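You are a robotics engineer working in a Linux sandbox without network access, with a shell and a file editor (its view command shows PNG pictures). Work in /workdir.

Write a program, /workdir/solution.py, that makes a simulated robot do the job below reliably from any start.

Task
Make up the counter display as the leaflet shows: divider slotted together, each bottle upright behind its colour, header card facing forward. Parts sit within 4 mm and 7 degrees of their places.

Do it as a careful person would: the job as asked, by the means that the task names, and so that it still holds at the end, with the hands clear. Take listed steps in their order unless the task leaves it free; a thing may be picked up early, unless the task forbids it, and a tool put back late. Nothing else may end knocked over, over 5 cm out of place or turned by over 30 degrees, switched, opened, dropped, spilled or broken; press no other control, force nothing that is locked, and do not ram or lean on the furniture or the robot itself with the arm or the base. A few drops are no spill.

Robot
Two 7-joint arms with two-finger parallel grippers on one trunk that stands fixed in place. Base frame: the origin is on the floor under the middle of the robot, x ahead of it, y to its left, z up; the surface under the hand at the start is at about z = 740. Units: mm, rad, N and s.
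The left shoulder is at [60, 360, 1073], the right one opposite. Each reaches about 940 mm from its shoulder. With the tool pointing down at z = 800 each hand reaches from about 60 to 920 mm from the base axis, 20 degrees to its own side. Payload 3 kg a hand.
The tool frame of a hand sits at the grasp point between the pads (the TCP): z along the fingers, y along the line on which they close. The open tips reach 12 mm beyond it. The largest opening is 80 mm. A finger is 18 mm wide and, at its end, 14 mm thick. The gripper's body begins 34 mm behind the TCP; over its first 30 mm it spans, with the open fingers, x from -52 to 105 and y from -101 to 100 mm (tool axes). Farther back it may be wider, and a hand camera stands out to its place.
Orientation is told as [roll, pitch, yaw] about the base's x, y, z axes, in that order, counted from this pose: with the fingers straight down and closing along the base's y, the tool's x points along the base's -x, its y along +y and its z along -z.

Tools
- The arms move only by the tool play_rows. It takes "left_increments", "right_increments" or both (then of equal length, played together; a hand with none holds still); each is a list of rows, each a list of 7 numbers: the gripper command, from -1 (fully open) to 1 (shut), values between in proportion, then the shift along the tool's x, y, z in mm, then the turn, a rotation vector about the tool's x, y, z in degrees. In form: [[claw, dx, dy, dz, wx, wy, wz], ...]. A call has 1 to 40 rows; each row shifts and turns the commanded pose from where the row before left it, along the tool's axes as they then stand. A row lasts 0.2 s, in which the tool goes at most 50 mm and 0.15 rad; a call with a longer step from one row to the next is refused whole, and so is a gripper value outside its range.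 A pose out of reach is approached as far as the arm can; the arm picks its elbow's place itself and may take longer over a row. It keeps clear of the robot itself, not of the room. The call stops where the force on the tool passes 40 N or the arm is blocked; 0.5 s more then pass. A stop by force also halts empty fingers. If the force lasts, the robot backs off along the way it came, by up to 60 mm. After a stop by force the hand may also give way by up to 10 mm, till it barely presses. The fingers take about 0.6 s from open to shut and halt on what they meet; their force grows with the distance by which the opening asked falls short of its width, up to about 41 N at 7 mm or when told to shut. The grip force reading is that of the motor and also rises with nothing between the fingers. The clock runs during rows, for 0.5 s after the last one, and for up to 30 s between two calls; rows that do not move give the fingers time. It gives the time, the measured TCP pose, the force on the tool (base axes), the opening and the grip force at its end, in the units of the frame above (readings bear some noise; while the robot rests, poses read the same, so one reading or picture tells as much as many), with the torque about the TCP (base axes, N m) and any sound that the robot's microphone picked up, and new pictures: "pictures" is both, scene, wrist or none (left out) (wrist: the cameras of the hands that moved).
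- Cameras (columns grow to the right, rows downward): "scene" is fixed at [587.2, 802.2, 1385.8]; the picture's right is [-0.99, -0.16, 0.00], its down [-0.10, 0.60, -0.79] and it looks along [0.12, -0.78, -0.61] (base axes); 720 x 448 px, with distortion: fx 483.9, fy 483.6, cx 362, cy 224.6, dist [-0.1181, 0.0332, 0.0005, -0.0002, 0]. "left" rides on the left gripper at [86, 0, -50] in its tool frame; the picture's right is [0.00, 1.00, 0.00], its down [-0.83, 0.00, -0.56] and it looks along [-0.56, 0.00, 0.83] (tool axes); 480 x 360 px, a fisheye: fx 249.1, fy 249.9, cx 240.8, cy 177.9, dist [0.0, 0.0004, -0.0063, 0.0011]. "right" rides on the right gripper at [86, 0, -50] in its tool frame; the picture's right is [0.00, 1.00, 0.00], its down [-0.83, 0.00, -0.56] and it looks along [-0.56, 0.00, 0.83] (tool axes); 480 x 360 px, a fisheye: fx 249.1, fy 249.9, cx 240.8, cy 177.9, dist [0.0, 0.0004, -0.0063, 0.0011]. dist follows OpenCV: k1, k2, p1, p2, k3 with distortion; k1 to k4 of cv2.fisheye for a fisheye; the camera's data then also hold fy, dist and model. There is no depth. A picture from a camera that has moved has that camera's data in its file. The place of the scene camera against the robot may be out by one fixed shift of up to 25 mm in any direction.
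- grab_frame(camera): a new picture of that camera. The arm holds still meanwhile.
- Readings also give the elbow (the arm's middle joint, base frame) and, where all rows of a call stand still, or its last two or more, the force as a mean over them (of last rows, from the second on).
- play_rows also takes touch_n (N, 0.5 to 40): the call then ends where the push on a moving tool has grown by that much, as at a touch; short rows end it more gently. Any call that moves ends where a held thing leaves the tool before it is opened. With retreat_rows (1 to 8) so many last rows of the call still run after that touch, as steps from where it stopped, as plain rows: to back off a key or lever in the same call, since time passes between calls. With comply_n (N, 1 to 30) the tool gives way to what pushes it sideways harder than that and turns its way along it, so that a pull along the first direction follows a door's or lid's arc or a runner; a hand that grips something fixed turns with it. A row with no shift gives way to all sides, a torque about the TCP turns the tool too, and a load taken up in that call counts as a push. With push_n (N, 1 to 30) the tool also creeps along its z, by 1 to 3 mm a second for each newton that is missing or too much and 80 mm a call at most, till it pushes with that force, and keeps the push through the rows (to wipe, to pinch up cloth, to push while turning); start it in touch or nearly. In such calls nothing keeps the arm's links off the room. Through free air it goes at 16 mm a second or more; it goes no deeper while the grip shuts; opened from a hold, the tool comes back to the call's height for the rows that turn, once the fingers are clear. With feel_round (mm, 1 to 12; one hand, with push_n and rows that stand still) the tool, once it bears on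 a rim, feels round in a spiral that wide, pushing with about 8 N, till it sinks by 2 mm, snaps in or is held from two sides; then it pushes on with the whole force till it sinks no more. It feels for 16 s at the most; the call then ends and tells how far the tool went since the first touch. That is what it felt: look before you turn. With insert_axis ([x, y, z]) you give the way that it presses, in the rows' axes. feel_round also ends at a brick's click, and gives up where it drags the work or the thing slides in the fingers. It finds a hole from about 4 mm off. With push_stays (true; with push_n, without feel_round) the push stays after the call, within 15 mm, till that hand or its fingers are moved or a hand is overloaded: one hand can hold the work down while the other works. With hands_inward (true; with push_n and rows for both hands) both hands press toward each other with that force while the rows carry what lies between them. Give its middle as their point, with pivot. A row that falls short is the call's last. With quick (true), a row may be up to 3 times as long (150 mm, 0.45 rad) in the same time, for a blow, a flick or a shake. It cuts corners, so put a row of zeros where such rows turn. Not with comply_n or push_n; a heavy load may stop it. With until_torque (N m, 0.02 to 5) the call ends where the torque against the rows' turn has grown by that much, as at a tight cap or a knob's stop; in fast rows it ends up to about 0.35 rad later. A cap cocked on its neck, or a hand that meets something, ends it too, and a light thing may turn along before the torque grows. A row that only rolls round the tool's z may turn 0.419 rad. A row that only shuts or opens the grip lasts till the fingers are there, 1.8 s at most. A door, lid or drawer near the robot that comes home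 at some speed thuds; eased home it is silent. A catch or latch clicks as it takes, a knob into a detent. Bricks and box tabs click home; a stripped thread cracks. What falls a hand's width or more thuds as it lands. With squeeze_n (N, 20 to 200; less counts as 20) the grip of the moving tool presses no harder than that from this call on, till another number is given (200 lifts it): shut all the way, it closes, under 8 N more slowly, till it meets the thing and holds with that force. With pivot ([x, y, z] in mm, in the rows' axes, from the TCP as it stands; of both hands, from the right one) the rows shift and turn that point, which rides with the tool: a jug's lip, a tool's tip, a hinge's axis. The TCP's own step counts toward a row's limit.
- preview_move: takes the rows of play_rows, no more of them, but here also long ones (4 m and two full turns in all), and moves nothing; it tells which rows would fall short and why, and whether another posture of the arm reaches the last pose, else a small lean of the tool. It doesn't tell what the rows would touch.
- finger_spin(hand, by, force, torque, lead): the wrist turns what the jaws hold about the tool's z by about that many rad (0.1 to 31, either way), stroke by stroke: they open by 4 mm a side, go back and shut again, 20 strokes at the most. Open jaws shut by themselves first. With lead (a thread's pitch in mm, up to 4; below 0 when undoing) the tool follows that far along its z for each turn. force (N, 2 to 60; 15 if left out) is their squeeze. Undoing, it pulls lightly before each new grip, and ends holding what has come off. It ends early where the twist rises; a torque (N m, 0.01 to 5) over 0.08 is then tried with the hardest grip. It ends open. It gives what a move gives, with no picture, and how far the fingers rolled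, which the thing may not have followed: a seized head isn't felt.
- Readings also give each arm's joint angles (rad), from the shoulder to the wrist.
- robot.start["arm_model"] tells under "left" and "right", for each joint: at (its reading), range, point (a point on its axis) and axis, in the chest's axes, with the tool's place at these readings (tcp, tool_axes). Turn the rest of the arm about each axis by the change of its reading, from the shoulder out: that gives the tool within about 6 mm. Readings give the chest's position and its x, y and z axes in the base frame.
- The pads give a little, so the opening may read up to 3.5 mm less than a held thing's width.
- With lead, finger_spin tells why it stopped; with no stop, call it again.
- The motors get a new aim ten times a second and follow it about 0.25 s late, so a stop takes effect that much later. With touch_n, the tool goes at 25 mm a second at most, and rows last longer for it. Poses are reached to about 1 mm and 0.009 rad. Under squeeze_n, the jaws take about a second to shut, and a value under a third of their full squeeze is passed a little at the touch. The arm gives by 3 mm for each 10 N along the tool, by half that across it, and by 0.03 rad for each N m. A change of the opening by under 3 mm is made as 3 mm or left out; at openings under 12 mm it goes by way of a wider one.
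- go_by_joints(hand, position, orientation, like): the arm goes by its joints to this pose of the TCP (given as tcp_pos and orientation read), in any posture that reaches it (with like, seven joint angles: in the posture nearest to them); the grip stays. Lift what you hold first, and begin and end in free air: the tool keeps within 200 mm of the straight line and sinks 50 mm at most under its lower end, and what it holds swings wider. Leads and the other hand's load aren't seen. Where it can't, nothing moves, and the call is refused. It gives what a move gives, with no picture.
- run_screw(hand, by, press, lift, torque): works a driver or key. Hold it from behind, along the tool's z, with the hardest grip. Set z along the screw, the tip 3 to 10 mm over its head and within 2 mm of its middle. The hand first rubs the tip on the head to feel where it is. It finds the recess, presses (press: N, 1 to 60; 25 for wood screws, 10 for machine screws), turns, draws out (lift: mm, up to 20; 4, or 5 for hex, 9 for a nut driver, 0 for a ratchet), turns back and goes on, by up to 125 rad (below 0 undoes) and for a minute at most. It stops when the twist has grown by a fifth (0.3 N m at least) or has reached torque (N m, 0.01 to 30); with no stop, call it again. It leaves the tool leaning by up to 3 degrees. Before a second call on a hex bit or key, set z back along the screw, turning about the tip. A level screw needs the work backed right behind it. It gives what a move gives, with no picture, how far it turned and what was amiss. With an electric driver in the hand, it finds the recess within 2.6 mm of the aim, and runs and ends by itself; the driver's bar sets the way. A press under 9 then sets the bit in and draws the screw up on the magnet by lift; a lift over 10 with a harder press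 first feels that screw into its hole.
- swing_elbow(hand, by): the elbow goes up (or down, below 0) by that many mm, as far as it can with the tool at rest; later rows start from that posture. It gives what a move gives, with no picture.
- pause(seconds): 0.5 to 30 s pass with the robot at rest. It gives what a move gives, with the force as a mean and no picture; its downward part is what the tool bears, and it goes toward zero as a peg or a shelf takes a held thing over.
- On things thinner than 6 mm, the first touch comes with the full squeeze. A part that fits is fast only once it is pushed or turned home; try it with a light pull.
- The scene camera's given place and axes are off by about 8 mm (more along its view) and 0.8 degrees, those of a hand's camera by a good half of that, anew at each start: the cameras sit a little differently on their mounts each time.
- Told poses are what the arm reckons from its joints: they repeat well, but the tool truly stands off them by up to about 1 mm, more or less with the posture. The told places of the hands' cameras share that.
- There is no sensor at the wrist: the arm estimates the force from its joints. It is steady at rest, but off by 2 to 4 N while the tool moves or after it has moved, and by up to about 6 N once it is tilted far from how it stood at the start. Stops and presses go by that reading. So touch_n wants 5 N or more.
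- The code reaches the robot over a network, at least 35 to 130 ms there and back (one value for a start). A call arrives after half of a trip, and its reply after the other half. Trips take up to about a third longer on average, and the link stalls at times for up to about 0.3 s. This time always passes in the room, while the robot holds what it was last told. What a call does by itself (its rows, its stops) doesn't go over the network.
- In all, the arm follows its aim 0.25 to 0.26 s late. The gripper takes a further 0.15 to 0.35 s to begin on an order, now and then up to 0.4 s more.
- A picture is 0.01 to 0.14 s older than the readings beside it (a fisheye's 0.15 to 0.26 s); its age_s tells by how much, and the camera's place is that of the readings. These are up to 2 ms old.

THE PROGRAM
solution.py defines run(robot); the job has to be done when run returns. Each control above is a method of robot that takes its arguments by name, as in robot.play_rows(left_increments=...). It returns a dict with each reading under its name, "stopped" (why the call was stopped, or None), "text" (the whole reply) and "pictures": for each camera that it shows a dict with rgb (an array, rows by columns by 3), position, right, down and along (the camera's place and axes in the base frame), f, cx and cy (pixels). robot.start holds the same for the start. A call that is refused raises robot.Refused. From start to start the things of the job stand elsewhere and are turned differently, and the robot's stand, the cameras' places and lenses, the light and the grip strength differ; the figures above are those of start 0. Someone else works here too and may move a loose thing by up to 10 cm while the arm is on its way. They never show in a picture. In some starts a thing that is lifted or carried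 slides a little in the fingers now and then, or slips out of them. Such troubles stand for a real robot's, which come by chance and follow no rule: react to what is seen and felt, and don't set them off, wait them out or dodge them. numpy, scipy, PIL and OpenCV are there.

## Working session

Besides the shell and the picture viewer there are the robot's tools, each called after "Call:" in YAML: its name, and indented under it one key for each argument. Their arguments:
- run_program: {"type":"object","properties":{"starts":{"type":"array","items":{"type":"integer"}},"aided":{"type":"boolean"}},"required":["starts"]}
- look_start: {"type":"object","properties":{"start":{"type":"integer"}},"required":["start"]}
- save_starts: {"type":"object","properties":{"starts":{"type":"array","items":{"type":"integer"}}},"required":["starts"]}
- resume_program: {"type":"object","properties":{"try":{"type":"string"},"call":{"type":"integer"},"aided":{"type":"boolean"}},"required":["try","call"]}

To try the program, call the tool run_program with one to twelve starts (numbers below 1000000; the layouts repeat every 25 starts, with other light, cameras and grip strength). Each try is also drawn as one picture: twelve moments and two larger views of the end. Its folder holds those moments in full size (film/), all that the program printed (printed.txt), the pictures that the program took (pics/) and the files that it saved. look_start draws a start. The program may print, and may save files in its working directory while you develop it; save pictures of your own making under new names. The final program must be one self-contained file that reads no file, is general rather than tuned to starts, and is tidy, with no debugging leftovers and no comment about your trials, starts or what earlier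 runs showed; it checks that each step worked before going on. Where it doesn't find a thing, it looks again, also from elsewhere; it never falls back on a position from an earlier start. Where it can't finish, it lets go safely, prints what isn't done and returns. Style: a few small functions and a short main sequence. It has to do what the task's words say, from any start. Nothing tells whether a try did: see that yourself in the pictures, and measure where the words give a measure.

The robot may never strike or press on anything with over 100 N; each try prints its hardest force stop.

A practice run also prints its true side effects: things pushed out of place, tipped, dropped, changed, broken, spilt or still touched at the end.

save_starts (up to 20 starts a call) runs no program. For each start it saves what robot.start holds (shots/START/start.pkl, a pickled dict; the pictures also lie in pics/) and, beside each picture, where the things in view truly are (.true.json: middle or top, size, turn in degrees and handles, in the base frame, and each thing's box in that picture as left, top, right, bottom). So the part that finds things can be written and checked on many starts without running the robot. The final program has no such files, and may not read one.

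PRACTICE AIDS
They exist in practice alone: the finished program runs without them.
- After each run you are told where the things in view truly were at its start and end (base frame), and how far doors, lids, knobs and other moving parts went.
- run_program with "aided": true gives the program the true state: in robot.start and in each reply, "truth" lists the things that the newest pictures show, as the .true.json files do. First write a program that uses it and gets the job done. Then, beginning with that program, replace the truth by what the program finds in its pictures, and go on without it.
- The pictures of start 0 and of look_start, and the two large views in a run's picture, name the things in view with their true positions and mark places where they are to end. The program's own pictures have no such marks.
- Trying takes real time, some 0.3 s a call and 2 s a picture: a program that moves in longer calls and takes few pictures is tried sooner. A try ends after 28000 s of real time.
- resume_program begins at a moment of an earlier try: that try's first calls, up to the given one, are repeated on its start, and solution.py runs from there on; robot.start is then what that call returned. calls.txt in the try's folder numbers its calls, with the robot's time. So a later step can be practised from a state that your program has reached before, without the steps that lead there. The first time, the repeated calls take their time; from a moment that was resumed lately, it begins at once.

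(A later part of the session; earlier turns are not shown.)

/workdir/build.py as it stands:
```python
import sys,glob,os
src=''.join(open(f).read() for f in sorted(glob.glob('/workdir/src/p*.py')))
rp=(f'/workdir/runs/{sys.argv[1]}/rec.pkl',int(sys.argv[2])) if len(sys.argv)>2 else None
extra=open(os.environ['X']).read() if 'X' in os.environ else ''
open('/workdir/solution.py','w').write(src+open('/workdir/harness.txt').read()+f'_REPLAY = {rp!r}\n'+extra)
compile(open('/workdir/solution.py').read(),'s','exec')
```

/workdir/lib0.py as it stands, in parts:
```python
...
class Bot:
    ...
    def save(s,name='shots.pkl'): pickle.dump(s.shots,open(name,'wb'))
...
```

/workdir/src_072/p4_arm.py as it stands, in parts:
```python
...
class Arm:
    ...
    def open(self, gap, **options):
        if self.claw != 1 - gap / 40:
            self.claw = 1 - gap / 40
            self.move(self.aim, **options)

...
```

Call:
run_program:
  starts: [264,265,266,267,268,269,270,271,272,273,274,275]

```text
start 264: the program ran to its end; ended at 834 s after 561 calls; force stops 0; side effects: none; picture: runs/072_start264/film.png
truly, at the start (base frame, mm): counter box middle [631.0, 3.0, 771.0], turned -16.0 degrees; long divider strip middle [796.0, 160.0, 777.0], turned -100.0 degrees; short divider strip middle [633.0, 189.0, 777.0], turned -100.0 degrees; short divider strip middle [687.0, 179.0, 777.0], turned -100.0 degrees; short divider strip middle [741.0, 169.0, 777.0], turned -100.0 degrees; header card middle [848.0, 150.0, 833.0], turned -100.0 degrees; blue display bottle middle [529.0, -192.0, 797.0], turned -137.0 degrees; white display bottle middle [607.0, -243.0, 797.0], turned -44.0 degrees; pink display bottle middle [604.0, -486.0,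 797.0], turned -82.0 degrees; orange display bottle middle [766.0, -147.0, 797.0], turned -91.0 degrees; blue display bottle middle [566.0, -335.0, 797.0], turned 176.0 degrees; white display bottle middle [808.0, -244.0, 797.0], turned -95.0 degrees; orange display bottle middle [743.0, -292.0, 797.0], turned -97.0 degrees; pink display bottle middle [814.0, -422.0, 797.0], turned -83.0 degrees; strip stand middle [741.0, 169.0, 752.0], turned -100.0 degrees; purple display bottle middle [675.0, -332.0, 797.0], turned -67.0 degrees
truly, at the end (base frame, mm): counter box middle [634.0, 12.0, 771.0], turned -17.0 degrees; long divider strip middle [633.0, 8.0, 773.0], turned -17.0 degrees; short divider strip middle [633.0, 8.0, 773.0], turned 72.0 degrees; short divider strip middle [590.0, 22.0, 773.0], turned 74.0 degrees; short divider strip middle [676.0, -5.0, 773.0], turned 71.0 degrees; header card middle [649.0, 55.0, 829.0], turned -17.0 degrees; blue display bottle middle [706.0, 11.0, 801.0], turned -129.0 degrees; white display bottle middle [621.0, 37.0, 801.0], turned -28.0 degrees; pink display bottle middle [564.0, 7.0, 801.0], turned -42.0 degrees; orange display bottle middle [661.0, 23.0, 801.0], turned -80.0 degrees; blue display bottle middle [691.0, -35.0, 801.0], turned -159.0 degrees; white display bottle middle [605.0, -7.0, 801.0], turned -76.0 degrees; orange display bottle middle [648.0, -20.0, 801.0], turned -75.0 degrees; pink display bottle middle [575.0, 50.0, 801.0], turned -51.0 degrees; purple display bottle middle [675.0, -332.0, 797.0], turned -67.0 degrees
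The display is made up.

start 265: the program ran to its end; ended at 755 s after 537 calls; force stops 0; side effects: none; picture: runs/072_start265/film.png
truly, at the start (base frame, mm): counter box middle [606.0, -12.0, 771.0], turned -138.0 degrees; long divider strip middle [769.0, 160.0, 777.0], turned -99.0 degrees; short divider strip middle [606.0, 186.0, 777.0], turned -99.0 degrees; short divider strip middle [660.0, 177.0, 777.0], turned -99.0 degrees; short divider strip middle [714.0, 169.0, 777.0], turned -99.0 degrees; header card middle [821.0, 152.0, 833.0], turned -99.0 degrees; blue display bottle middle [591.0, -267.0, 797.0], turned -118.0 degrees; white display bottle middle [600.0, -389.0, 797.0], turned -5.0 degrees; pink display bottle middle [522.0, -358.0, 797.0], turned -64.0 degrees; orange display bottle middle [771.0, -181.0, 797.0], turned -106.0 degrees; blue display bottle middle [590.0, -474.0, 797.0], turned -92.0 degrees; white display bottle middle [704.0, -173.0, 797.0], turned -104.0 degrees; orange display bottle middle [823.0, -336.0, 797.0], turned -122.0 degrees; pink display bottle middle [818.0, -484.0, 797.0], turned -44.0 degrees; purple display bottle middle [675.0, -382.0, 797.0], turned -67.0 degrees; strip stand middle [714.0, 169.0, 752.0], turned -99.0 degrees
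truly, at the end (base frame, mm): counter box middle [606.0, -18.0, 771.0], turned -137.0 degrees; long divider strip middle [604.0, -14.0, 773.0], turned -137.0 degrees; short divider strip middle [604.0, -15.0, 773.0], turned -46.0 degrees; short divider strip middle [637.0, 16.0, 773.0], turned -47.0 degrees; short divider strip middle [571.0, -45.0, 773.0], turned -47.0 degrees; header card middle [636.0, -50.0, 829.0], turned -137.0 degrees; blue display bottle middle [570.0, -77.0, 801.0], turned -130.0 degrees; white display bottle middle [605.0, 18.0, 801.0], turned -4.0 degrees; pink display bottle middle [669.0, 15.0, 801.0], turned -66.0 degrees; orange display bottle middle [604.0, -47.0, 801.0], turned -121.0 degrees; blue display bottle middle [539.0, -44.0, 801.0], turned -82.0 degrees; white display bottle middle [637.0, -16.0, 801.0], turned -122.0 degrees; orange display bottle middle [573.0, -14.0, 801.0], turned -126.0 degrees; pink display bottle middle [639.0, 47.0, 801.0], turned -37.0 degrees; purple display bottle middle [675.0, -382.0, 797.0], turned -67.0 degrees
The display is made up.

start 266: the program ran to its end; ended at 978 s after 620 calls; force stops 0; side effects: none; picture: runs/072_start266/film.png
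truly, at the start (base frame, mm): counter box middle [669.0, -39.0, 771.0], turned -93.0 degrees; long divider strip middle [796.0, 206.0, 777.0], turned -121.0 degrees; short divider strip middle [654.0, 289.0, 777.0], turned -121.0 degrees; short divider strip middle [702.0, 261.0, 777.0], turned -121.0 degrees; short divider strip middle [749.0, 234.0, 777.0], turned -121.0 degrees; header card middle [842.0, 179.0, 833.0], turned -121.0 degrees; blue display bottle middle [703.0, -223.0, 797.0], turned -151.0 degrees; white display bottle middle [606.0, -370.0, 797.0], turned -103.0 degrees; pink display bottle middle [615.0, -471.0, 797.0], turned -88.0 degrees; orange display bottle middle [658.0, -294.0, 797.0], turned -74.0 degrees; blue display bottle middle [695.0, -479.0, 797.0], turned -96.0 degrees; white display bottle middle [854.0, -218.0, 797.0], turned -86.0 degrees; orange display bottle middle [808.0, -367.0, 797.0], turned 124.0 degrees; pink display bottle middle [796.0, -497.0, 797.0], turned -99.0 degrees; strip stand middle [749.0, 234.0, 752.0], turned -121.0 degrees; purple display bottle middle [675.0, -382.0, 797.0], turned -67.0 degrees
truly, at the end (base frame, mm): counter box middle [674.0, -41.0, 771.0], turned -95.0 degrees; long divider strip middle [672.0, -41.0, 773.0], turned -95.0 degrees; short divider strip middle [671.0, -40.0, 773.0], turned -5.0 degrees; short divider strip middle [675.0, 5.0, 773.0], turned -5.0 degrees; short divider strip middle [668.0, -86.0, 773.0], turned 177.0 degrees; header card middle [721.0, -46.0, 829.0], turned -95.0 degrees; blue display bottle middle [688.0, -110.0, 801.0], turned 144.0 degrees; white display bottle middle [650.0, -15.0, 801.0], turned -152.0 degrees; pink display bottle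 middle [700.0, 25.0, 801.0], turned -129.0 degrees; orange display bottle middle [691.0, -65.0, 801.0], turned -130.0 degrees; blue display bottle middle [641.0, -106.0, 801.0], turned -130.0 degrees; white display bottle middle [696.0, -20.0, 801.0], turned -152.0 degrees; orange display bottle middle [648.0, -63.0, 801.0], turned 73.0 degrees; pink display bottle middle [654.0, 30.0, 801.0], turned -138.0 degrees; purple display bottle middle [675.0, -382.0, 797.0], turned -67.0 degrees
The display is made up.

start 267: the program ran to its end; ended at 984 s after 655 calls; force stops 0; side effects: none; picture: runs/072_start267/film.png
truly, at the start (base frame, mm): counter box middle [667.0, -54.0, 771.0], turned 157.0 degrees; long divider strip middle [762.0, 183.0, 777.0], turned -100.0 degrees; short divider strip middle [599.0, 210.0, 777.0], turned -100.0 degrees; short divider strip middle [653.0, 201.0, 777.0], turned -100.0 degrees; short divider strip middle [707.0, 192.0, 777.0], turned -100.0 degrees; header card middle [814.0, 174.0, 833.0], turned -100.0 degrees; blue display bottle middle [585.0, -187.0, 797.0], turned -123.0 degrees; white display bottle middle [585.0, -302.0, 797.0], turned -67.0 degrees; pink display bottle middle [646.0, -407.0, 797.0], turned 65.0 degrees; orange display bottle middle [702.0, -185.0, 797.0], turned -122.0 degrees; blue display bottle middle [652.0, -274.0, 797.0], turned -83.0 degrees; white display bottle middle [820.0, -113.0, 797.0], turned -62.0 degrees; orange display bottle middle [818.0, -197.0, 797.0], turned 94.0 degrees; pink display bottle middle [842.0, -325.0, 797.0], turned -24.0 degrees; purple display bottle middle [725.0, -282.0, 797.0], turned -67.0 degrees; strip stand middle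 [707.0, 192.0, 752.0], turned -100.0 degrees
truly, at the end (base frame, mm): counter box middle [649.0, -41.0, 771.0], turned 128.0 degrees; long divider strip middle [653.0, -39.0, 773.0], turned -52.0 degrees; short divider strip middle [652.0, -38.0, 773.0], turned -142.0 degrees; short divider strip middle [680.0, -74.0, 773.0], turned 38.0 degrees; short divider strip middle [625.0, -3.0, 773.0], turned -143.0 degrees; header card middle [615.0, -68.0, 829.0], turned 128.0 degrees; blue display bottle middle [591.0, 1.0, 801.0], turned 32.0 degrees; white display bottle middle [684.0, -42.0, 801.0], turned 97.0 degrees; pink display bottle middle [712.0, -78.0, 801.0], turned -117.0 degrees; orange display bottle middle [619.0, -34.0, 801.0], turned 36.0 degrees; blue display bottle middle [628.0, 30.0, 801.0], turned 82.0 degrees; white display bottle middle [648.0, -69.0, 801.0], turned 155.0 degrees; orange display bottle middle [656.0, -7.0, 801.0], turned -105.0 degrees; pink display bottle middle [676.0, -106.0, 801.0], turned 139.0 degrees
The display is made up.

start 268: the program ran to its end; ended at 916 s after 641 calls; force stops 1, the hardest at 40 N; side effects: none; picture: runs/072_start268/film.png
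truly, at the start (base frame, mm): counter box middle [782.0, 11.0, 771.0], turned -24.0 degrees; long divider strip middle [836.0, 267.0, 777.0], turned -82.0 degrees; short divider strip middle [673.0, 246.0, 777.0], turned -82.0 degrees; short divider strip middle [727.0, 253.0, 777.0], turned -82.0 degrees; short divider strip middle [782.0, 260.0, 777.0], turned -82.0 degrees; header card middle [889.0, 274.0, 833.0], turned -82.0 degrees; blue display bottle middle [621.0, -146.0, 797.0], turned -117.0 degrees; white display bottle middle [598.0, -327.0, 797.0], turned 13.0 degrees; pink display bottle middle [759.0, -482.0, 797.0], turned -88.0 degrees; orange display bottle middle [809.0, -131.0, 797.0], turned -72.0 degrees; blue display bottle middle [610.0, -411.0, 797.0], turned 14.0 degrees; white display bottle middle [914.0, -120.0, 797.0], turned -114.0 degrees; orange display bottle middle [849.0, -275.0, 797.0], turned -96.0 degrees; pink display bottle middle [929.0, -371.0, 797.0], turned -42.0 degrees; purple display bottle middle [725.0, -332.0, 797.0], turned -67.0 degrees; strip stand middle [782.0, 260.0, 752.0], turned -82.0 degrees
truly, at the end (base frame, mm): counter box middle [681.0, 9.0, 771.0], turned -26.0 degrees; long divider strip middle [679.0, 6.0, 773.0], turned 154.0 degrees; short divider strip middle [680.0, 5.0, 773.0], turned 64.0 degrees; short divider strip middle [639.0, 25.0, 773.0], turned 64.0 degrees; short divider strip middle [720.0, -14.0, 773.0], turned 63.0 degrees; header card middle [701.0, 50.0, 829.0], turned -26.0 degrees; blue display bottle middle [750.0, -4.0, 801.0], turned -118.0 degrees; white display bottle middle [651.0, -5.0, 801.0], turned 28.0 degrees; pink display bottle middle [608.0, 15.0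, 801.0], turned -59.0 degrees; orange display bottle middle [710.0, 16.0, 801.0], turned -70.0 degrees; blue display bottle middle [732.0, -44.0, 801.0], turned 39.0 degrees; white display bottle middle [670.0, 36.0, 801.0], turned -111.0 degrees; orange display bottle middle [690.0, -24.0, 801.0], turned -83.0 degrees; pink display bottle middle [629.0, 56.0, 801.0], turned -23.0 degrees
The display is made up.

start 269: the program ran to its end; ended at 789 s after 551 calls; force stops 0; side effects: none; picture: runs/072_start269/film.png
truly, at the start (base frame, mm): counter box middle [779.0, -80.0, 771.0], turned 48.0 degrees; long divider strip middle [750.0, 144.0, 777.0], turned -86.0 degrees; short divider strip middle [586.0, 132.0, 777.0], turned -86.0 degrees; short divider strip middle [640.0, 136.0, 777.0], turned -86.0 degrees; short divider strip middle [695.0, 140.0, 777.0], turned -86.0 degrees; header card middle [803.0, 149.0, 833.0], turned -86.0 degrees; blue display bottle middle [637.0, -163.0, 797.0], turned -118.0 degrees; white display bottle middle [552.0, -368.0, 797.0], turned -107.0 degrees; pink display bottle middle [558.0, -469.0, 797.0], turned -128.0 degrees; orange display bottle middle [632.0, -262.0, 797.0], turned -126.0 degrees; blue display bottle middle [669.0, -528.0, 797.0], turned -120.0 degrees; white display bottle middle [777.0, -243.0, 797.0], turned -104.0 degrees; orange display bottle middle [749.0, -315.0, 797.0], turned -114.0 degrees; pink display bottle middle [795.0, -429.0, 797.0], turned -55.0 degrees; purple display bottle middle [675.0, -382.0, 797.0], turned -67.0 degrees; strip stand middle [695.0, 140.0, 752.0], turned -86.0 degrees
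truly, at the end (base frame, mm): counter box middle [660.0, -15.0, 771.0], turned 49.0 degrees; long divider strip middle [662.0, -18.0, 773.0], turned 49.0 degrees; short divider strip middle [662.0, -18.0, 773.0], turned 140.0 degrees; short divider strip middle [633.0, -52.0, 773.0], turned 139.0 degrees; short divider strip middle [692.0, 16.0, 773.0], turned 139.0 degrees; header card middle [627.0, 14.0, 829.0], turned 49.0 degrees; blue display bottle middle [689.0, 49.0, 801.0], turned -43.0 degrees; white display bottle middle [666.0, -49.0, 801.0], turned -12.0 degrees; pink display bottle middle [635.0, -84.0, 801.0], turned -21.0 degrees; orange display bottle middle [660.0, 15.0, 801.0], turned -41.0 degrees; blue display bottle middle [723.0, 19.0, 801.0], turned -10.0 degrees; white display bottle middle [630.0, -20.0, 801.0], turned -18.0 degrees; orange display bottle middle [694.0, -15.0, 801.0], turned -23.0 degrees; pink display bottle middle [601.0, -53.0, 801.0], turned 44.0 degrees; purple display bottle middle [675.0, -382.0, 797.0], turned -67.0 degrees
The display is made up.

start 270: the program ran to its end; ended at 768 s after 539 calls; force stops 0; side effects: none; picture: runs/072_start270/film.png
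truly, at the start (base frame, mm): counter box middle [692.0, -89.0, 771.0], turned -105.0 degrees; long divider strip middle [724.0, 258.0, 777.0], turned -65.0 degrees; short divider strip middle [575.0, 188.0, 777.0], turned -65.0 degrees; short divider strip middle [625.0, 211.0, 777.0], turned -65.0 degrees; short divider strip middle [674.0, 235.0, 777.0], turned -65.0 degrees; header card middle [773.0, 281.0, 833.0], turned -65.0 degrees; blue display bottle middle [528.0, -254.0, 797.0], turned -104.0 degrees; white display bottle middle [561.0, -337.0, 797.0], turned 89.0 degrees; pink display bottle middle [489.0, -401.0, 797.0], turned -86.0 degrees; orange display bottle middle [621.0, -267.0, 797.0], turned -100.0 degrees; blue display bottle middle [620.0, -401.0, 797.0], turned -106.0 degrees; white display bottle middle [766.0, -250.0, 797.0], turned -69.0 degrees; orange display bottle middle [785.0, -314.0, 797.0], turned -81.0 degrees; pink display bottle middle [762.0, -445.0, 797.0], turned -93.0 degrees; purple display bottle middle [625.0, -332.0, 797.0], turned -67.0 degrees; strip stand middle [674.0, 235.0, 752.0], turned -65.0 degrees
truly, at the end (base frame, mm): counter box middle [654.0, -65.0, 771.0], turned -107.0 degrees; long divider strip middle [650.0, -63.0, 773.0], turned -107.0 degrees; short divider strip middle [650.0, -64.0, 773.0], turned -17.0 degrees; short divider strip middle [664.0, -20.0, 773.0], turned -17.0 degrees; short divider strip middle [637.0, -107.0, 773.0], turned -16.0 degrees; header card middle [697.0, -78.0, 829.0], turned -107.0 degrees; blue display bottle middle [653.0, -134.0, 801.0], turned -179.0 degrees; white display bottle middle [635.0, -34.0, 801.0], turned 24.0 degrees; pink display bottle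 middle [694.0, -5.0, 801.0], turned -143.0 degrees; orange display bottle middle [666.0, -92.0, 801.0], turned -172.0 degrees; blue display bottle middle [609.0, -122.0, 801.0], turned -164.0 degrees; white display bottle middle [679.0, -49.0, 801.0], turned -109.0 degrees; orange display bottle middle [623.0, -78.0, 801.0], turned -147.0 degrees; pink display bottle middle [649.0, 8.0, 801.0], turned -148.0 degrees; purple display bottle middle [625.0, -332.0, 797.0], turned -67.0 degrees
The display is made up.

start 271: the program ran to its end; ended at 869 s after 556 calls; force stops 0; side effects: none; picture: runs/072_start271/film.png
truly, at the start (base frame, mm): counter box middle [608.0, 54.0, 771.0], turned 175.0 degrees; long divider strip middle [769.0, 325.0, 777.0], turned -105.0 degrees; short divider strip middle [610.0, 368.0, 777.0], turned -105.0 degrees; short divider strip middle [663.0, 354.0, 777.0], turned -105.0 degrees; short divider strip middle [716.0, 340.0, 777.0], turned -105.0 degrees; header card middle [821.0, 312.0, 833.0], turned -105.0 degrees; blue display bottle middle [629.0, -109.0, 797.0], turned -100.0 degrees; white display bottle middle [493.0, -185.0, 797.0], turned -81.0 degrees; pink display bottle middle [550.0, -408.0, 797.0], turned -25.0 degrees; orange display bottle middle [727.0, -63.0, 797.0], turned 91.0 degrees; blue display bottle middle [650.0, -415.0, 797.0], turned -113.0 degrees; white display bottle middle [670.0, -183.0, 797.0], turned -56.0 degrees; orange display bottle middle [819.0, -257.0, 797.0], turned -130.0 degrees; pink display bottle middle [702.0, -327.0, 797.0], turned 104.0 degrees; strip stand middle [716.0, 340.0, 752.0], turned -105.0 degrees; purple display bottle middle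 [625.0, -282.0, 797.0], turned -67.0 degrees
truly, at the end (base frame, mm): counter box middle [605.0, 51.0, 771.0], turned 176.0 degrees; long divider strip middle [605.0, 55.0, 773.0], turned 176.0 degrees; short divider strip middle [606.0, 55.0, 773.0], turned -93.0 degrees; short divider strip middle [650.0, 51.0, 773.0], turned -95.0 degrees; header card middle [602.0, 7.0, 829.0], turned 176.0 degrees; blue display bottle middle [536.0, 36.0, 801.0], turned 97.0 degrees; white display bottle middle [630.0, 75.0, 801.0], turned 118.0 degrees; pink display bottle middle [676.0, 71.0, 801.0], turned -158.0 degrees; orange display bottle middle [582.0, 32.0, 801.0], turned -71.0 degrees; blue display bottle middle [540.0, 81.0, 801.0], turned 113.0 degrees; white display bottle middle [627.0, 30.0, 801.0], turned 148.0 degrees; orange display bottle middle [584.0, 79.0, 801.0], turned 83.0 degrees; pink display bottle middle [672.0, 27.0, 801.0], turned -38.0 degrees; purple display bottle middle [625.0, -282.0, 797.0], turned -67.0 degrees
The display is made up.

start 272: the program ran to its end; ended at 808 s after 537 calls; force stops 0; side effects: none; picture: runs/072_start272/film.png
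truly, at the start (base frame, mm): counter box middle [690.0, 91.0, 771.0], turned 95.0 degrees; long divider strip middle [635.0, 319.0, 777.0], turned -89.0 degrees; short divider strip middle [470.0, 316.0, 777.0], turned -89.0 degrees; short divider strip middle [525.0, 317.0, 777.0], turned -89.0 degrees; short divider strip middle [580.0, 318.0, 777.0], turned -89.0 degrees; header card middle [689.0, 320.0, 833.0], turned -89.0 degrees; blue display bottle middle [497.0, -98.0, 797.0], turned -142.0 degrees; white display bottle middle [481.0, -187.0, 797.0], turned -88.0 degrees; pink display bottle middle [555.0, -316.0, 797.0], turned -59.0 degrees; orange display bottle middle [569.0, -88.0, 797.0], turned -115.0 degrees; blue display bottle middle [553.0, -241.0, 797.0], turned -100.0 degrees; white display bottle middle [637.0, -209.0, 797.0], turned -67.0 degrees; orange display bottle middle [782.0, -274.0, 797.0], turned -37.0 degrees; pink display bottle middle [727.0, -406.0, 797.0], turned -75.0 degrees; purple display bottle middle [625.0, -282.0, 797.0], turned -67.0 degrees; strip stand middle [580.0, 318.0, 752.0], turned -89.0 degrees
truly, at the end (base frame, mm): counter box middle [643.0, 72.0, 771.0], turned 142.0 degrees; long divider strip middle [646.0, 74.0, 773.0], turned 141.0 degrees; short divider strip middle [645.0, 74.0, 773.0], turned -128.0 degrees; short divider strip middle [681.0, 46.0, 773.0], turned -129.0 degrees; short divider strip middle [610.0, 102.0, 773.0], turned -129.0 degrees; header card middle [615.0, 36.0, 829.0], turned 142.0 degrees; blue display bottle middle [578.0, 99.0, 801.0], turned 14.0 degrees; white display bottle middle [676.0, 78.0, 801.0], turned 77.0 degrees; pink display bottle middle [685.0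, 14.0, 801.0], turned 122.0 degrees; orange display bottle middle [613.0, 70.0, 801.0], turned 43.0 degrees; blue display bottle middle [606.0, 134.0, 801.0], turned 74.0 degrees; white display bottle middle [649.0, 43.0, 801.0], turned 105.0 degrees; orange display bottle middle [641.0, 106.0, 801.0], turned 143.0 degrees; pink display bottle middle [712.0, 49.0, 801.0], turned 115.0 degrees; strip stand middle [574.0, 317.0, 752.0], turned -89.0 degrees; purple display bottle middle [625.0, -282.0, 797.0], turned -67.0 degrees
The display is made up.

start 273: the program ran to its end; ended at 831 s after 573 calls; force stops 0; side effects: none; picture: runs/072_start273/film.png
truly, at the start (base frame, mm): counter box middle [671.0, 78.0, 771.0], turned -82.0 degrees; long divider strip middle [781.0, 248.0, 777.0], turned -89.0 degrees; short divider strip middle [616.0, 244.0, 777.0], turned -89.0 degrees; short divider strip middle [671.0, 245.0, 777.0], turned -89.0 degrees; short divider strip middle [726.0, 246.0, 777.0], turned -89.0 degrees; header card middle [834.0, 249.0, 833.0], turned -89.0 degrees; blue display bottle middle [623.0, -258.0, 797.0], turned -102.0 degrees; white display bottle middle [625.0, -332.0, 797.0], turned -75.0 degrees; pink display bottle middle [618.0, -442.0, 797.0], turned -68.0 degrees; orange display bottle middle [707.0, -125.0, 797.0], turned -120.0 degrees; blue display bottle middle [740.0, -412.0, 797.0], turned -82.0 degrees; white display bottle middle [840.0, -184.0, 797.0], turned 122.0 degrees; orange display bottle middle [824.0, -258.0, 797.0], turned 15.0 degrees; pink display bottle middle [867.0, -325.0, 797.0], turned -80.0 degrees; strip stand middle [726.0, 246.0, 752.0], turned -89.0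 degrees; purple display bottle middle [725.0, -332.0, 797.0], turned -67.0 degrees
truly, at the end (base frame, mm): counter box middle [670.0, 66.0, 771.0], turned -67.0 degrees; long divider strip middle [666.0, 65.0, 773.0], turned -67.0 degrees; short divider strip middle [666.0, 64.0, 773.0], turned 23.0 degrees; short divider strip middle [649.0, 106.0, 773.0], turned 24.0 degrees; short divider strip middle [684.0, 23.0, 773.0], turned 22.0 degrees; header card middle [711.0, 83.0, 829.0], turned -67.0 degrees; blue display bottle middle [715.0, 10.0, 801.0], turned -134.0 degrees; white display bottle middle [636.0, 77.0, 801.0], turned -100.0 degrees; pink display bottle middle [619.0, 119.0, 801.0], turned -82.0 degrees; orange display bottle middle [696.0, 52.0, 801.0], turned -162.0 degrees; blue display bottle middle [672.0, -7.0, 801.0], turned -100.0 degrees; white display bottle middle [678.0, 95.0, 801.0], turned 87.0 degrees; orange display bottle middle [656.0, 35.0, 801.0], turned -15.0 degrees; pink display bottle middle [662.0, 136.0, 801.0], turned -105.0 degrees
The display is made up.

start 274: the program ran to its end; ended at 1001 s after 670 calls; force stops 0; side effects: none; picture: runs/072_start274/film.png
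truly, at the start (base frame, mm): counter box middle [750.0, -43.0, 771.0], turned -140.0 degrees; long divider strip middle [744.0, 243.0, 777.0], turned -105.0 degrees; short divider strip middle [585.0, 285.0, 777.0], turned -105.0 degrees; short divider strip middle [638.0, 271.0, 777.0], turned -105.0 degrees; short divider strip middle [691.0, 257.0, 777.0], turned -105.0 degrees; header card middle [796.0, 229.0, 833.0], turned -105.0 degrees; blue display bottle middle [582.0, -176.0, 797.0], turned -133.0 degrees; white display bottle middle [489.0, -272.0, 797.0], turned -101.0 degrees; pink display bottle middle [558.0, -299.0, 797.0], turned -107.0 degrees; orange display bottle middle [629.0, -255.0, 797.0], turned -110.0 degrees; blue display bottle middle [642.0, -434.0, 797.0], turned -85.0 degrees; white display bottle middle [797.0, -258.0, 797.0], turned -99.0 degrees; orange display bottle middle [689.0, -345.0, 797.0], turned -98.0 degrees; pink display bottle middle [841.0, -370.0, 797.0], turned -154.0 degrees; purple display bottle middle [625.0, -332.0, 797.0], turned -67.0 degrees; strip stand middle [691.0, 257.0, 752.0], turned -105.0 degrees
truly, at the end (base frame, mm): counter box middle [693.0, -16.0, 771.0], turned -97.0 degrees; long divider strip middle [690.0, -16.0, 773.0], turned -97.0 degrees; short divider strip middle [690.0, -15.0, 773.0], turned -7.0 degrees; short divider strip middle [695.0, 29.0, 773.0], turned -7.0 degrees; short divider strip middle [684.0, -60.0, 773.0], turned 173.0 degrees; header card middle [739.0, -23.0, 829.0], turned -98.0 degrees; blue display bottle middle [703.0, -87.0, 801.0], turned 86.0 degrees; white display bottle middle [671.0, 9.0, 801.0], turned -161.0 degrees; pink display bottle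 middle [722.0, 48.0, 801.0], turned -170.0 degrees; orange display bottle middle [710.0, -41.0, 801.0], turned -140.0 degrees; blue display bottle middle [659.0, -80.0, 801.0], turned -130.0 degrees; white display bottle middle [716.0, 4.0, 801.0], turned -160.0 degrees; orange display bottle middle [665.0, -35.0, 801.0], turned -152.0 degrees; pink display bottle middle [677.0, 54.0, 801.0], turned 158.0 degrees; purple display bottle middle [625.0, -332.0, 797.0], turned -68.0 degrees
The display is made up.

start 275: the program ran to its end; ended at 919 s after 628 calls; force stops 0; side effects: none; picture: runs/072_start275/film.png
truly, at the start (base frame, mm): counter box middle [808.0, 113.0, 771.0], turned -12.0 degrees; long divider strip middle [765.0, 358.0, 777.0], turned -76.0 degrees; short divider strip middle [605.0, 318.0, 777.0], turned -76.0 degrees; short divider strip middle [659.0, 332.0, 777.0], turned -76.0 degrees; short divider strip middle [712.0, 345.0, 777.0], turned -76.0 degrees; header card middle [817.0, 371.0, 833.0], turned -76.0 degrees; blue display bottle middle [670.0, -41.0, 797.0], turned -144.0 degrees; white display bottle middle [588.0, -137.0, 797.0], turned -75.0 degrees; pink display bottle middle [623.0, -311.0, 797.0], turned -90.0 degrees; orange display bottle middle [734.0, -136.0, 797.0], turned -116.0 degrees; blue display bottle middle [740.0, -295.0, 797.0], turned -93.0 degrees; white display bottle middle [889.0, -102.0, 797.0], turned -61.0 degrees; orange display bottle middle [860.0, -213.0, 797.0], turned -103.0 degrees; pink display bottle middle [904.0, -302.0, 797.0], turned -80.0 degrees; purple display bottle middle [725.0, -232.0, 797.0], turned -67.0 degrees; strip stand middle [712.0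, 345.0, 752.0], turned -76.0 degrees
truly, at the end (base frame, mm): counter box middle [628.0, 79.0, 771.0], turned -13.0 degrees; long divider strip middle [627.0, 76.0, 773.0], turned 167.0 degrees; short divider strip middle [628.0, 76.0, 773.0], turned 77.0 degrees; short divider strip middle [583.0, 86.0, 773.0], turned 78.0 degrees; short divider strip middle [672.0, 66.0, 773.0], turned -103.0 degrees; header card middle [638.0, 122.0, 829.0], turned -13.0 degrees; blue display bottle middle [698.0, 83.0, 801.0], turned -136.0 degrees; white display bottle middle [611.0, 103.0, 801.0], turned -88.0 degrees; pink display bottle middle [566.0, 112.0, 801.0], turned -62.0 degrees; orange display bottle middle [655.0, 92.0, 801.0], turned -102.0 degrees; blue display bottle middle [688.0, 38.0, 801.0], turned -66.0 degrees; white display bottle middle [600.0, 57.0, 801.0], turned -46.0 degrees; orange display bottle middle [646.0, 49.0, 801.0], turned -84.0 degrees; pink display bottle middle [556.0, 67.0, 801.0], turned -51.0 degrees
The display is made up.
```

```bash
cd /workdir && ls runs/072_start268 && cat sm && ls *.py && grep -n -i "stop\|force" runs/072_start268/calls.txt | head -20
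```

```text
calls.txt
film
film.png
pics
printed.txt
solution.py
#!/bin/bash
for d in /workdir/runs/$1*; do echo "== $(basename $d)"; grep -e SETBACK -e STOPPED -e MISSED -e Error -e "from side" -e FORCED -e " truth" -e "loose grip" -e " drag " -e pinch -e retreat -e quarters -e cpu $d/log.txt | grep -v "SETBACK forced" | cut -c1-${W:-130}; done
ba0.py
build.py
core.py
dev.py
e.py
e1.py
e10.py
e2.py
e3.py
e4.py
e5.py
e6.py
e7.py
e8.py
e9.py
ed.py
ex1.py
ex2.py
ex3.py
ex4.py
ex5.py
ex6.py
f1.py
f2.py
final.py
lib0.py
lib1.py
mk.py
mk2.py
mk3.py
mk4.py
mk5.py
mont.py
off.py
rect.py
replay.py
rp.py
solution.py
state.py
summ.py
sv.py
t1.py
t10.py
t11.py
t12.py
t13.py
t14.py
t15.py
t16.py
t17.py
t18.py
t19.py
t2.py
t20.py
t21.py
t22.py
t23.py
t24.py
t25.py
t26.py
t27.py
t3.py
t30.py
t31.py
t32.py
t33.py
t34.py
t35.py
t36.py
t37.py
t38.py
t39.py
t4.py
t40.py
t41.py
t42.py
t43.py
t44.py
t45.py
t46.py
t47.py
t48.py
t49.py
t5.py
t50.py
t51.py
t52.py
t53.py
t54.py
t55.py
t56.py
t57.py
t58.py
t59.py
t6.py
t60.py
t61.py
t62.py
t63.py
t64.py
t65.py
t66.py
t67.py
t68.py
t69.py
t7.py
t70.py
t71.py
t72.py
t73.py
t74.py
t75.py
t76.py
t8.py
t9.py
t_a.py
t_b.py
t_c.py
tidy1.py
tr.py
```

View /workdir/runs/072_start271/film.png

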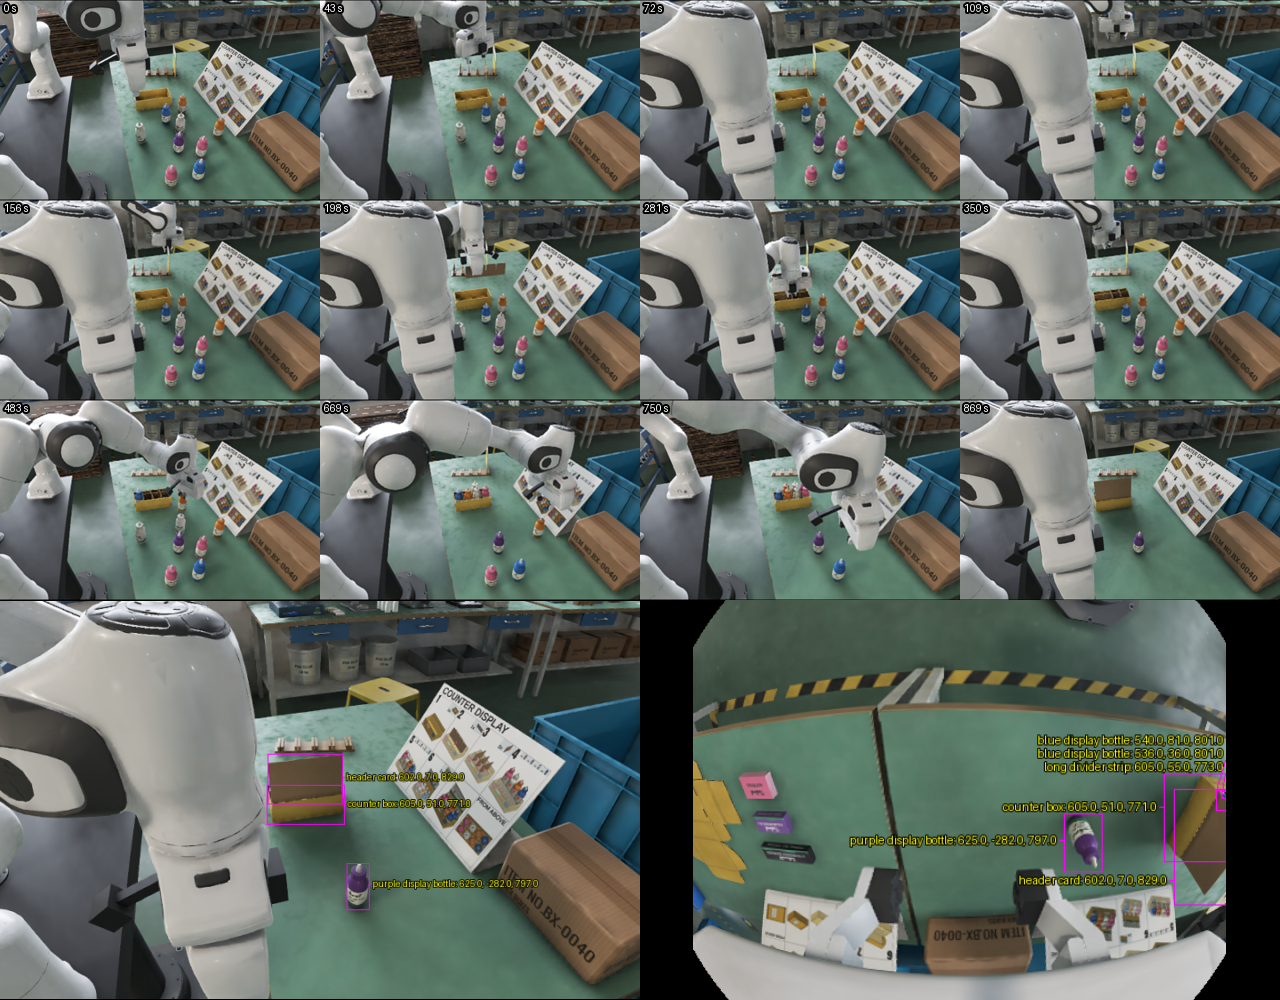

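```bash
cd /workdir && ls runs/072_start271/pics | tail -6; head -5 runs/072_start268/calls.txt; awk '{print $3}' runs/072_start268/calls.txt | sort | uniq -c | sort -rn | head; cat runs/072_start268/printed.txt; ls runs/072_start268/film; ls runs/072_start268/pics | wc -l
```

```text
593_left.json
593_left.png
597_left.json
597_left.png
606_left.json
606_left.png
1 1.7 s go_by_joints
2 2.9 s go_by_joints
3 4.0 s pause
4 4.1 s grab_frame
5 6.3 s go_by_joints
    641 s
The display is made up.
00_0s.png
01_40s.png
02_71s.png
03_118s.png
04_166s.png
05_207s.png
06_296s.png
07_371s.png
08_511s.png
09_709s.png
10_787s.png
11_916s.png
260
```

```bash
cd /workdir && python -c "
from PIL import Image
import glob
fs=sorted(glob.glob('runs/072_start271/pics/*.png'))[-9:]
print(fs)
im=Image.new('RGB',(1440,1080))
for i,f in enumerate(fs): im.paste(Image.open(f).resize((480,360)),(i%3*480,i//3*360))
im.save('v/a.png')
"; cat runs/072_start268/pics/$(ls runs/072_start268/pics | sed -n 21p) | head -40; grep -v "play_rows$\|pause$\|grab_frame$\|go_by_joints$" runs/072_start268/calls.txt | head
```

```text
['runs/072_start271/pics/556_right.png', 'runs/072_start271/pics/562_left.png', 'runs/072_start271/pics/567_left.png', 'runs/072_start271/pics/573_left.png', 'runs/072_start271/pics/576_left.png', 'runs/072_start271/pics/588_left.png', 'runs/072_start271/pics/593_left.png', 'runs/072_start271/pics/597_left.png', 'runs/072_start271/pics/606_left.png']
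{"position": [393.2, -101.0, 1131.0], "right": [0.0013, 1.0, 0.0], "down": [0.8264, -0.0011, 0.5632], "along": [0.5632, -0.0007, -0.8264], "f": 249.1, "cx": 240.8, "cy": 177.9, "fy": 249.9, "dist": [0.0, 0.0004, -0.0063, 0.0011], "model": "fisheye", "age_s": 0.202}
```

View /workdir/v/a.png

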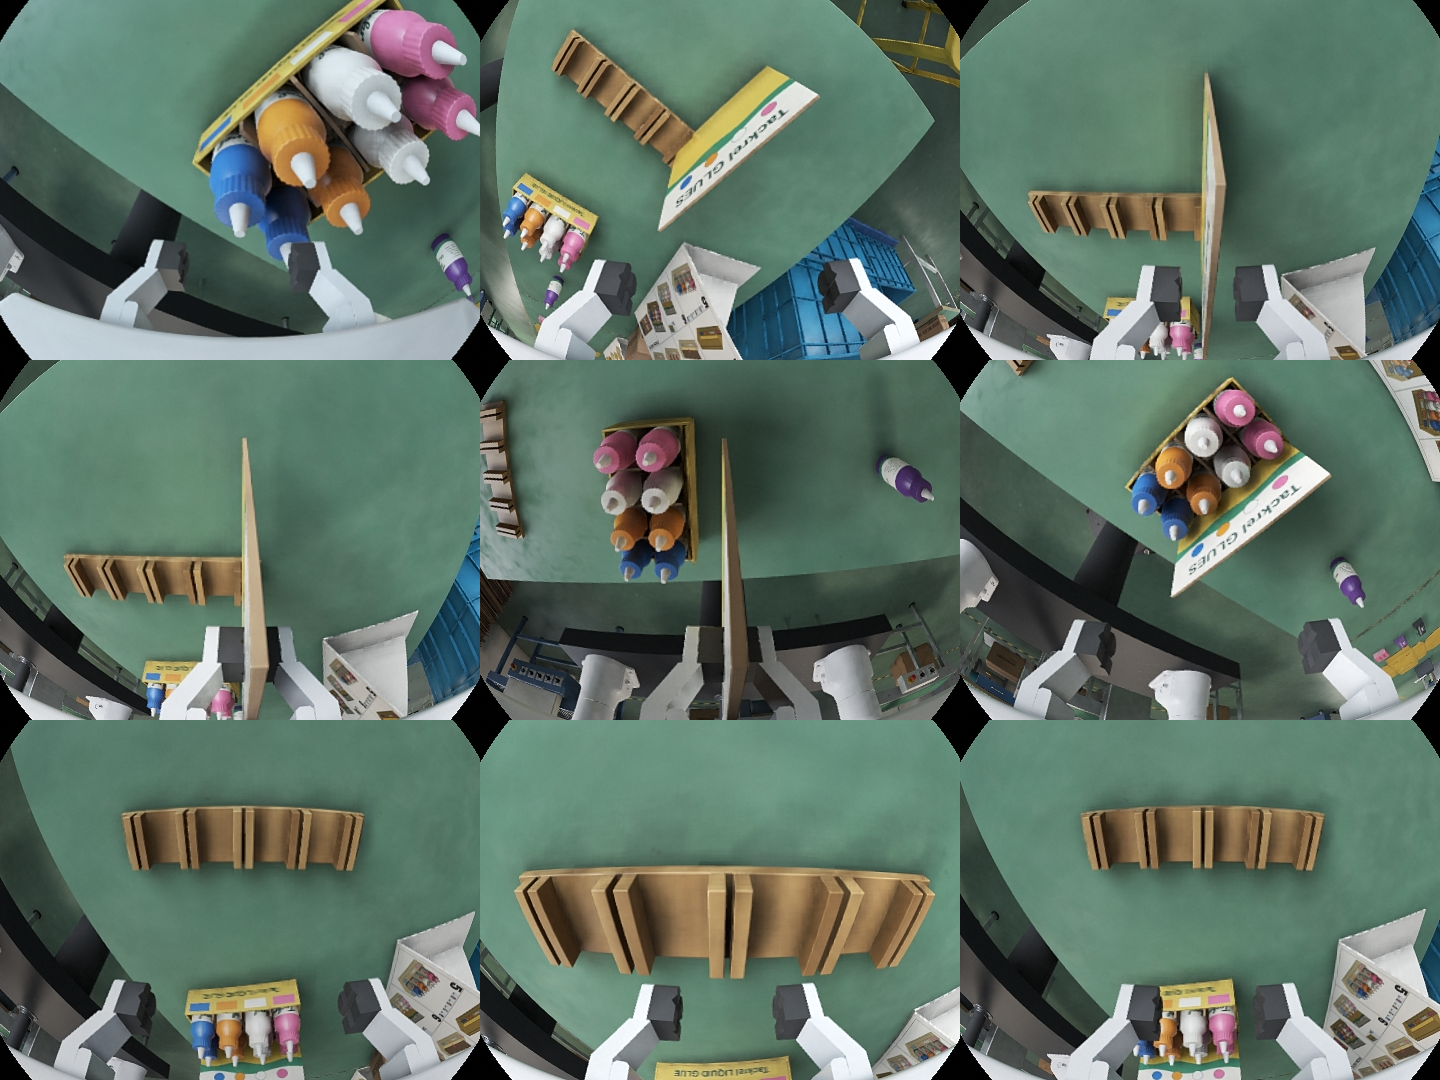

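```bash
cd /workdir && cat > chk.py <<'EOF'
# lines: start | box x y yaw | cards x y z yaw ; ... (long, shorts, header) | bottles x y z ; ... (blue white pink orange blue white orange pink)
import sys,numpy as np
col=[3,1,0,2,3,1,2,0]
for line in open(sys.argv[1]):
    s,b,c,t=line.split('|'); bx,by,a=map(float,b.split()); r=np.radians(a); R=np.array([[np.cos(r),np.sin(r)],[-np.sin(r),np.cos(r)]])
    C=[list(map(float,e.split())) for e in c.split(';')]; T=[list(map(float,e.split())) for e in t.split(';')]
    ec=[];ea=[]
    for i,(x,y,z,w) in enumerate(C):
        p=R@[x-bx,y-by]
        if i==0: g=[(0,-3.5)];zz=773;d=(w-a+90)%180-90
        elif i==len(C)-1: g=[(0,45.5)];zz=829;d=(w-a+180)%360-180
        else: g=[(k*45.3,-3.5) for k in(-1,0,1)];zz=773;d=(w-a)%180-90
        ec.append(min(np.linalg.norm([*(p-q),z-zz]) for q in g));ea.append(abs(d))
    eb=[];cols=[]
    for (x,y,z) in T:
        p=R@[x-bx,y-by];k=int(np.clip(round(p[0]/45.3+1.5),0,3));cols.append(k)
        eb.append(min(np.linalg.norm([p[0]-(k-1.5)*45.3,p[1]-yy,z-801]) for yy in(19.25,-26.25)))
    print(s,'cards',len(C),'%.1f mm %.0f deg'%(max(ec),max(ea)),'bottles',len(T),'%.1f mm'%max(eb),'colours ok' if cols==col else cols)
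EOF
cat > e072.txt <<'EOF'
264|634 12 -17|633 8 773 -17;633 8 773 72;590 22 773 74;676 -5 773 71;649 55 829 -17|706 11 801;621 37 801;564 7 801;661 23 801;691 -35 801;605 -7 801;648 -20 801;575 50 801
265|606 -18 -137|604 -14 773 -137;604 -15 773 -46;637 16 773 -47;571 -45 773 -47;636 -50 829 -137|570 -77 801;605 18 801;669 15 801;604 -47 801;539 -44 801;637 -16 801;573 -14 801;639 47 801
266|674 -41 -95|672 -41 773 -95;671 -40 773 -5;675 5 773 -5;668 -86 773 177;721 -46 829 -95|688 -110 801;650 -15 801;700 25 801;691 -65 801;641 -106 801;696 -20 801;648 -63 801;654 30 801
267|649 -41 128|653 -39 773 -52;652 -38 773 -142;680 -74 773 38;625 -3 773 -143;615 -68 829 128|591 1 801;684 -42 801;712 -78 801;619 -34 801;628 30 801;648 -69 801;656 -7 801;676 -106 801
268|681 9 -26|679 6 773 154;680 5 773 64;639 25 773 64;720 -14 773 63;701 50 829 -26|750 -4 801;651 -5 801;608 15 801;710 16 801;732 -44 801;670 36 801;690 -24 801;629 56 801
269|660 -15 49|662 -18 773 49;662 -18 773 140;633 -52 773 139;692 16 773 139;627 14 829 49|689 49 801;666 -49 801;635 -84 801;660 15 801;723 19 801;630 -20 801;694 -15 801;601 -53 801
270|654 -65 -107|650 -63 773 -107;650 -64 773 -17;664 -20 773 -17;637 -107 773 -16;697 -78 829 -107|653 -134 801;635 -34 801;694 -5 801;666 -92 801;609 -122 801;679 -49 801;623 -78 801;649 8 801
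271|605 51 176|605 55 773 176;606 55 773 -93;650 51 773 -95;602 7 829 176|536 36 801;630 75 801;676 71 801;582 32 801;540 81 801;627 30 801;584 79 801;672 27 801
272|643 72 142|646 74 773 141;645 74 773 -128;681 46 773 -129;610 102 773 -129;615 36 829 142|578 99 801;676 78 801;685 14 801;613 70 801;606 134 801;649 43 801;641 106 801;712 49 801
273|670 66 -67|666 65 773 -67;666 64 773 23;649 106 773 24;684 23 773 22;711 83 829 -67|715 10 801;636 77 801;619 119 801;696 52 801;672 -7 801;678 95 801;656 35 801;662 136 801
274|693 -16 -97|690 -16 773 -97;690 -15 773 -7;695 29 773 -7;684 -60 773 173;739 -23 829 -98|703 -87 801;671 9 801;722 48 801;710 -41 801;659 -80 801;716 4 801;665 -35 801;677 54 801
275|628 79 -13|627 76 773 167;628 76 773 77;583 86 773 78;672 66 773 -103;638 122 829 -13|698 83 801;611 103 801;566 112 801;655 92 801;688 38 801;600 57 801;646 49 801;556 67 801
EOF
python chk.py e072.txt; cp solution.py solution_072_clean.py; python build.py
```

```text
264 cards 5 1.8 mm 2 deg bottles 8 3.0 mm colours ok
265 cards 5 1.6 mm 1 deg bottles 8 1.5 mm colours ok
266 cards 5 2.0 mm 2 deg bottles 8 2.7 mm colours ok
267 cards 5 2.1 mm 1 deg bottles 8 1.7 mm colours ok
268 cards 5 1.0 mm 1 deg bottles 8 1.9 mm colours ok
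269 cards 5 1.6 mm 1 deg bottles 8 1.4 mm colours ok
270 cards 5 1.2 mm 1 deg bottles 8 1.8 mm colours ok
271 cards 4 1.4 mm 1 deg bottles 8 2.0 mm colours ok
272 cards 5 1.1 mm 1 deg bottles 8 2.0 mm colours ok
273 cards 5 1.2 mm 1 deg bottles 8 1.3 mm colours ok
274 cards 5 1.7 mm 1 deg bottles 8 2.0 mm colours ok
275 cards 5 1.4 mm 1 deg bottles 8 2.0 mm colours ok
```

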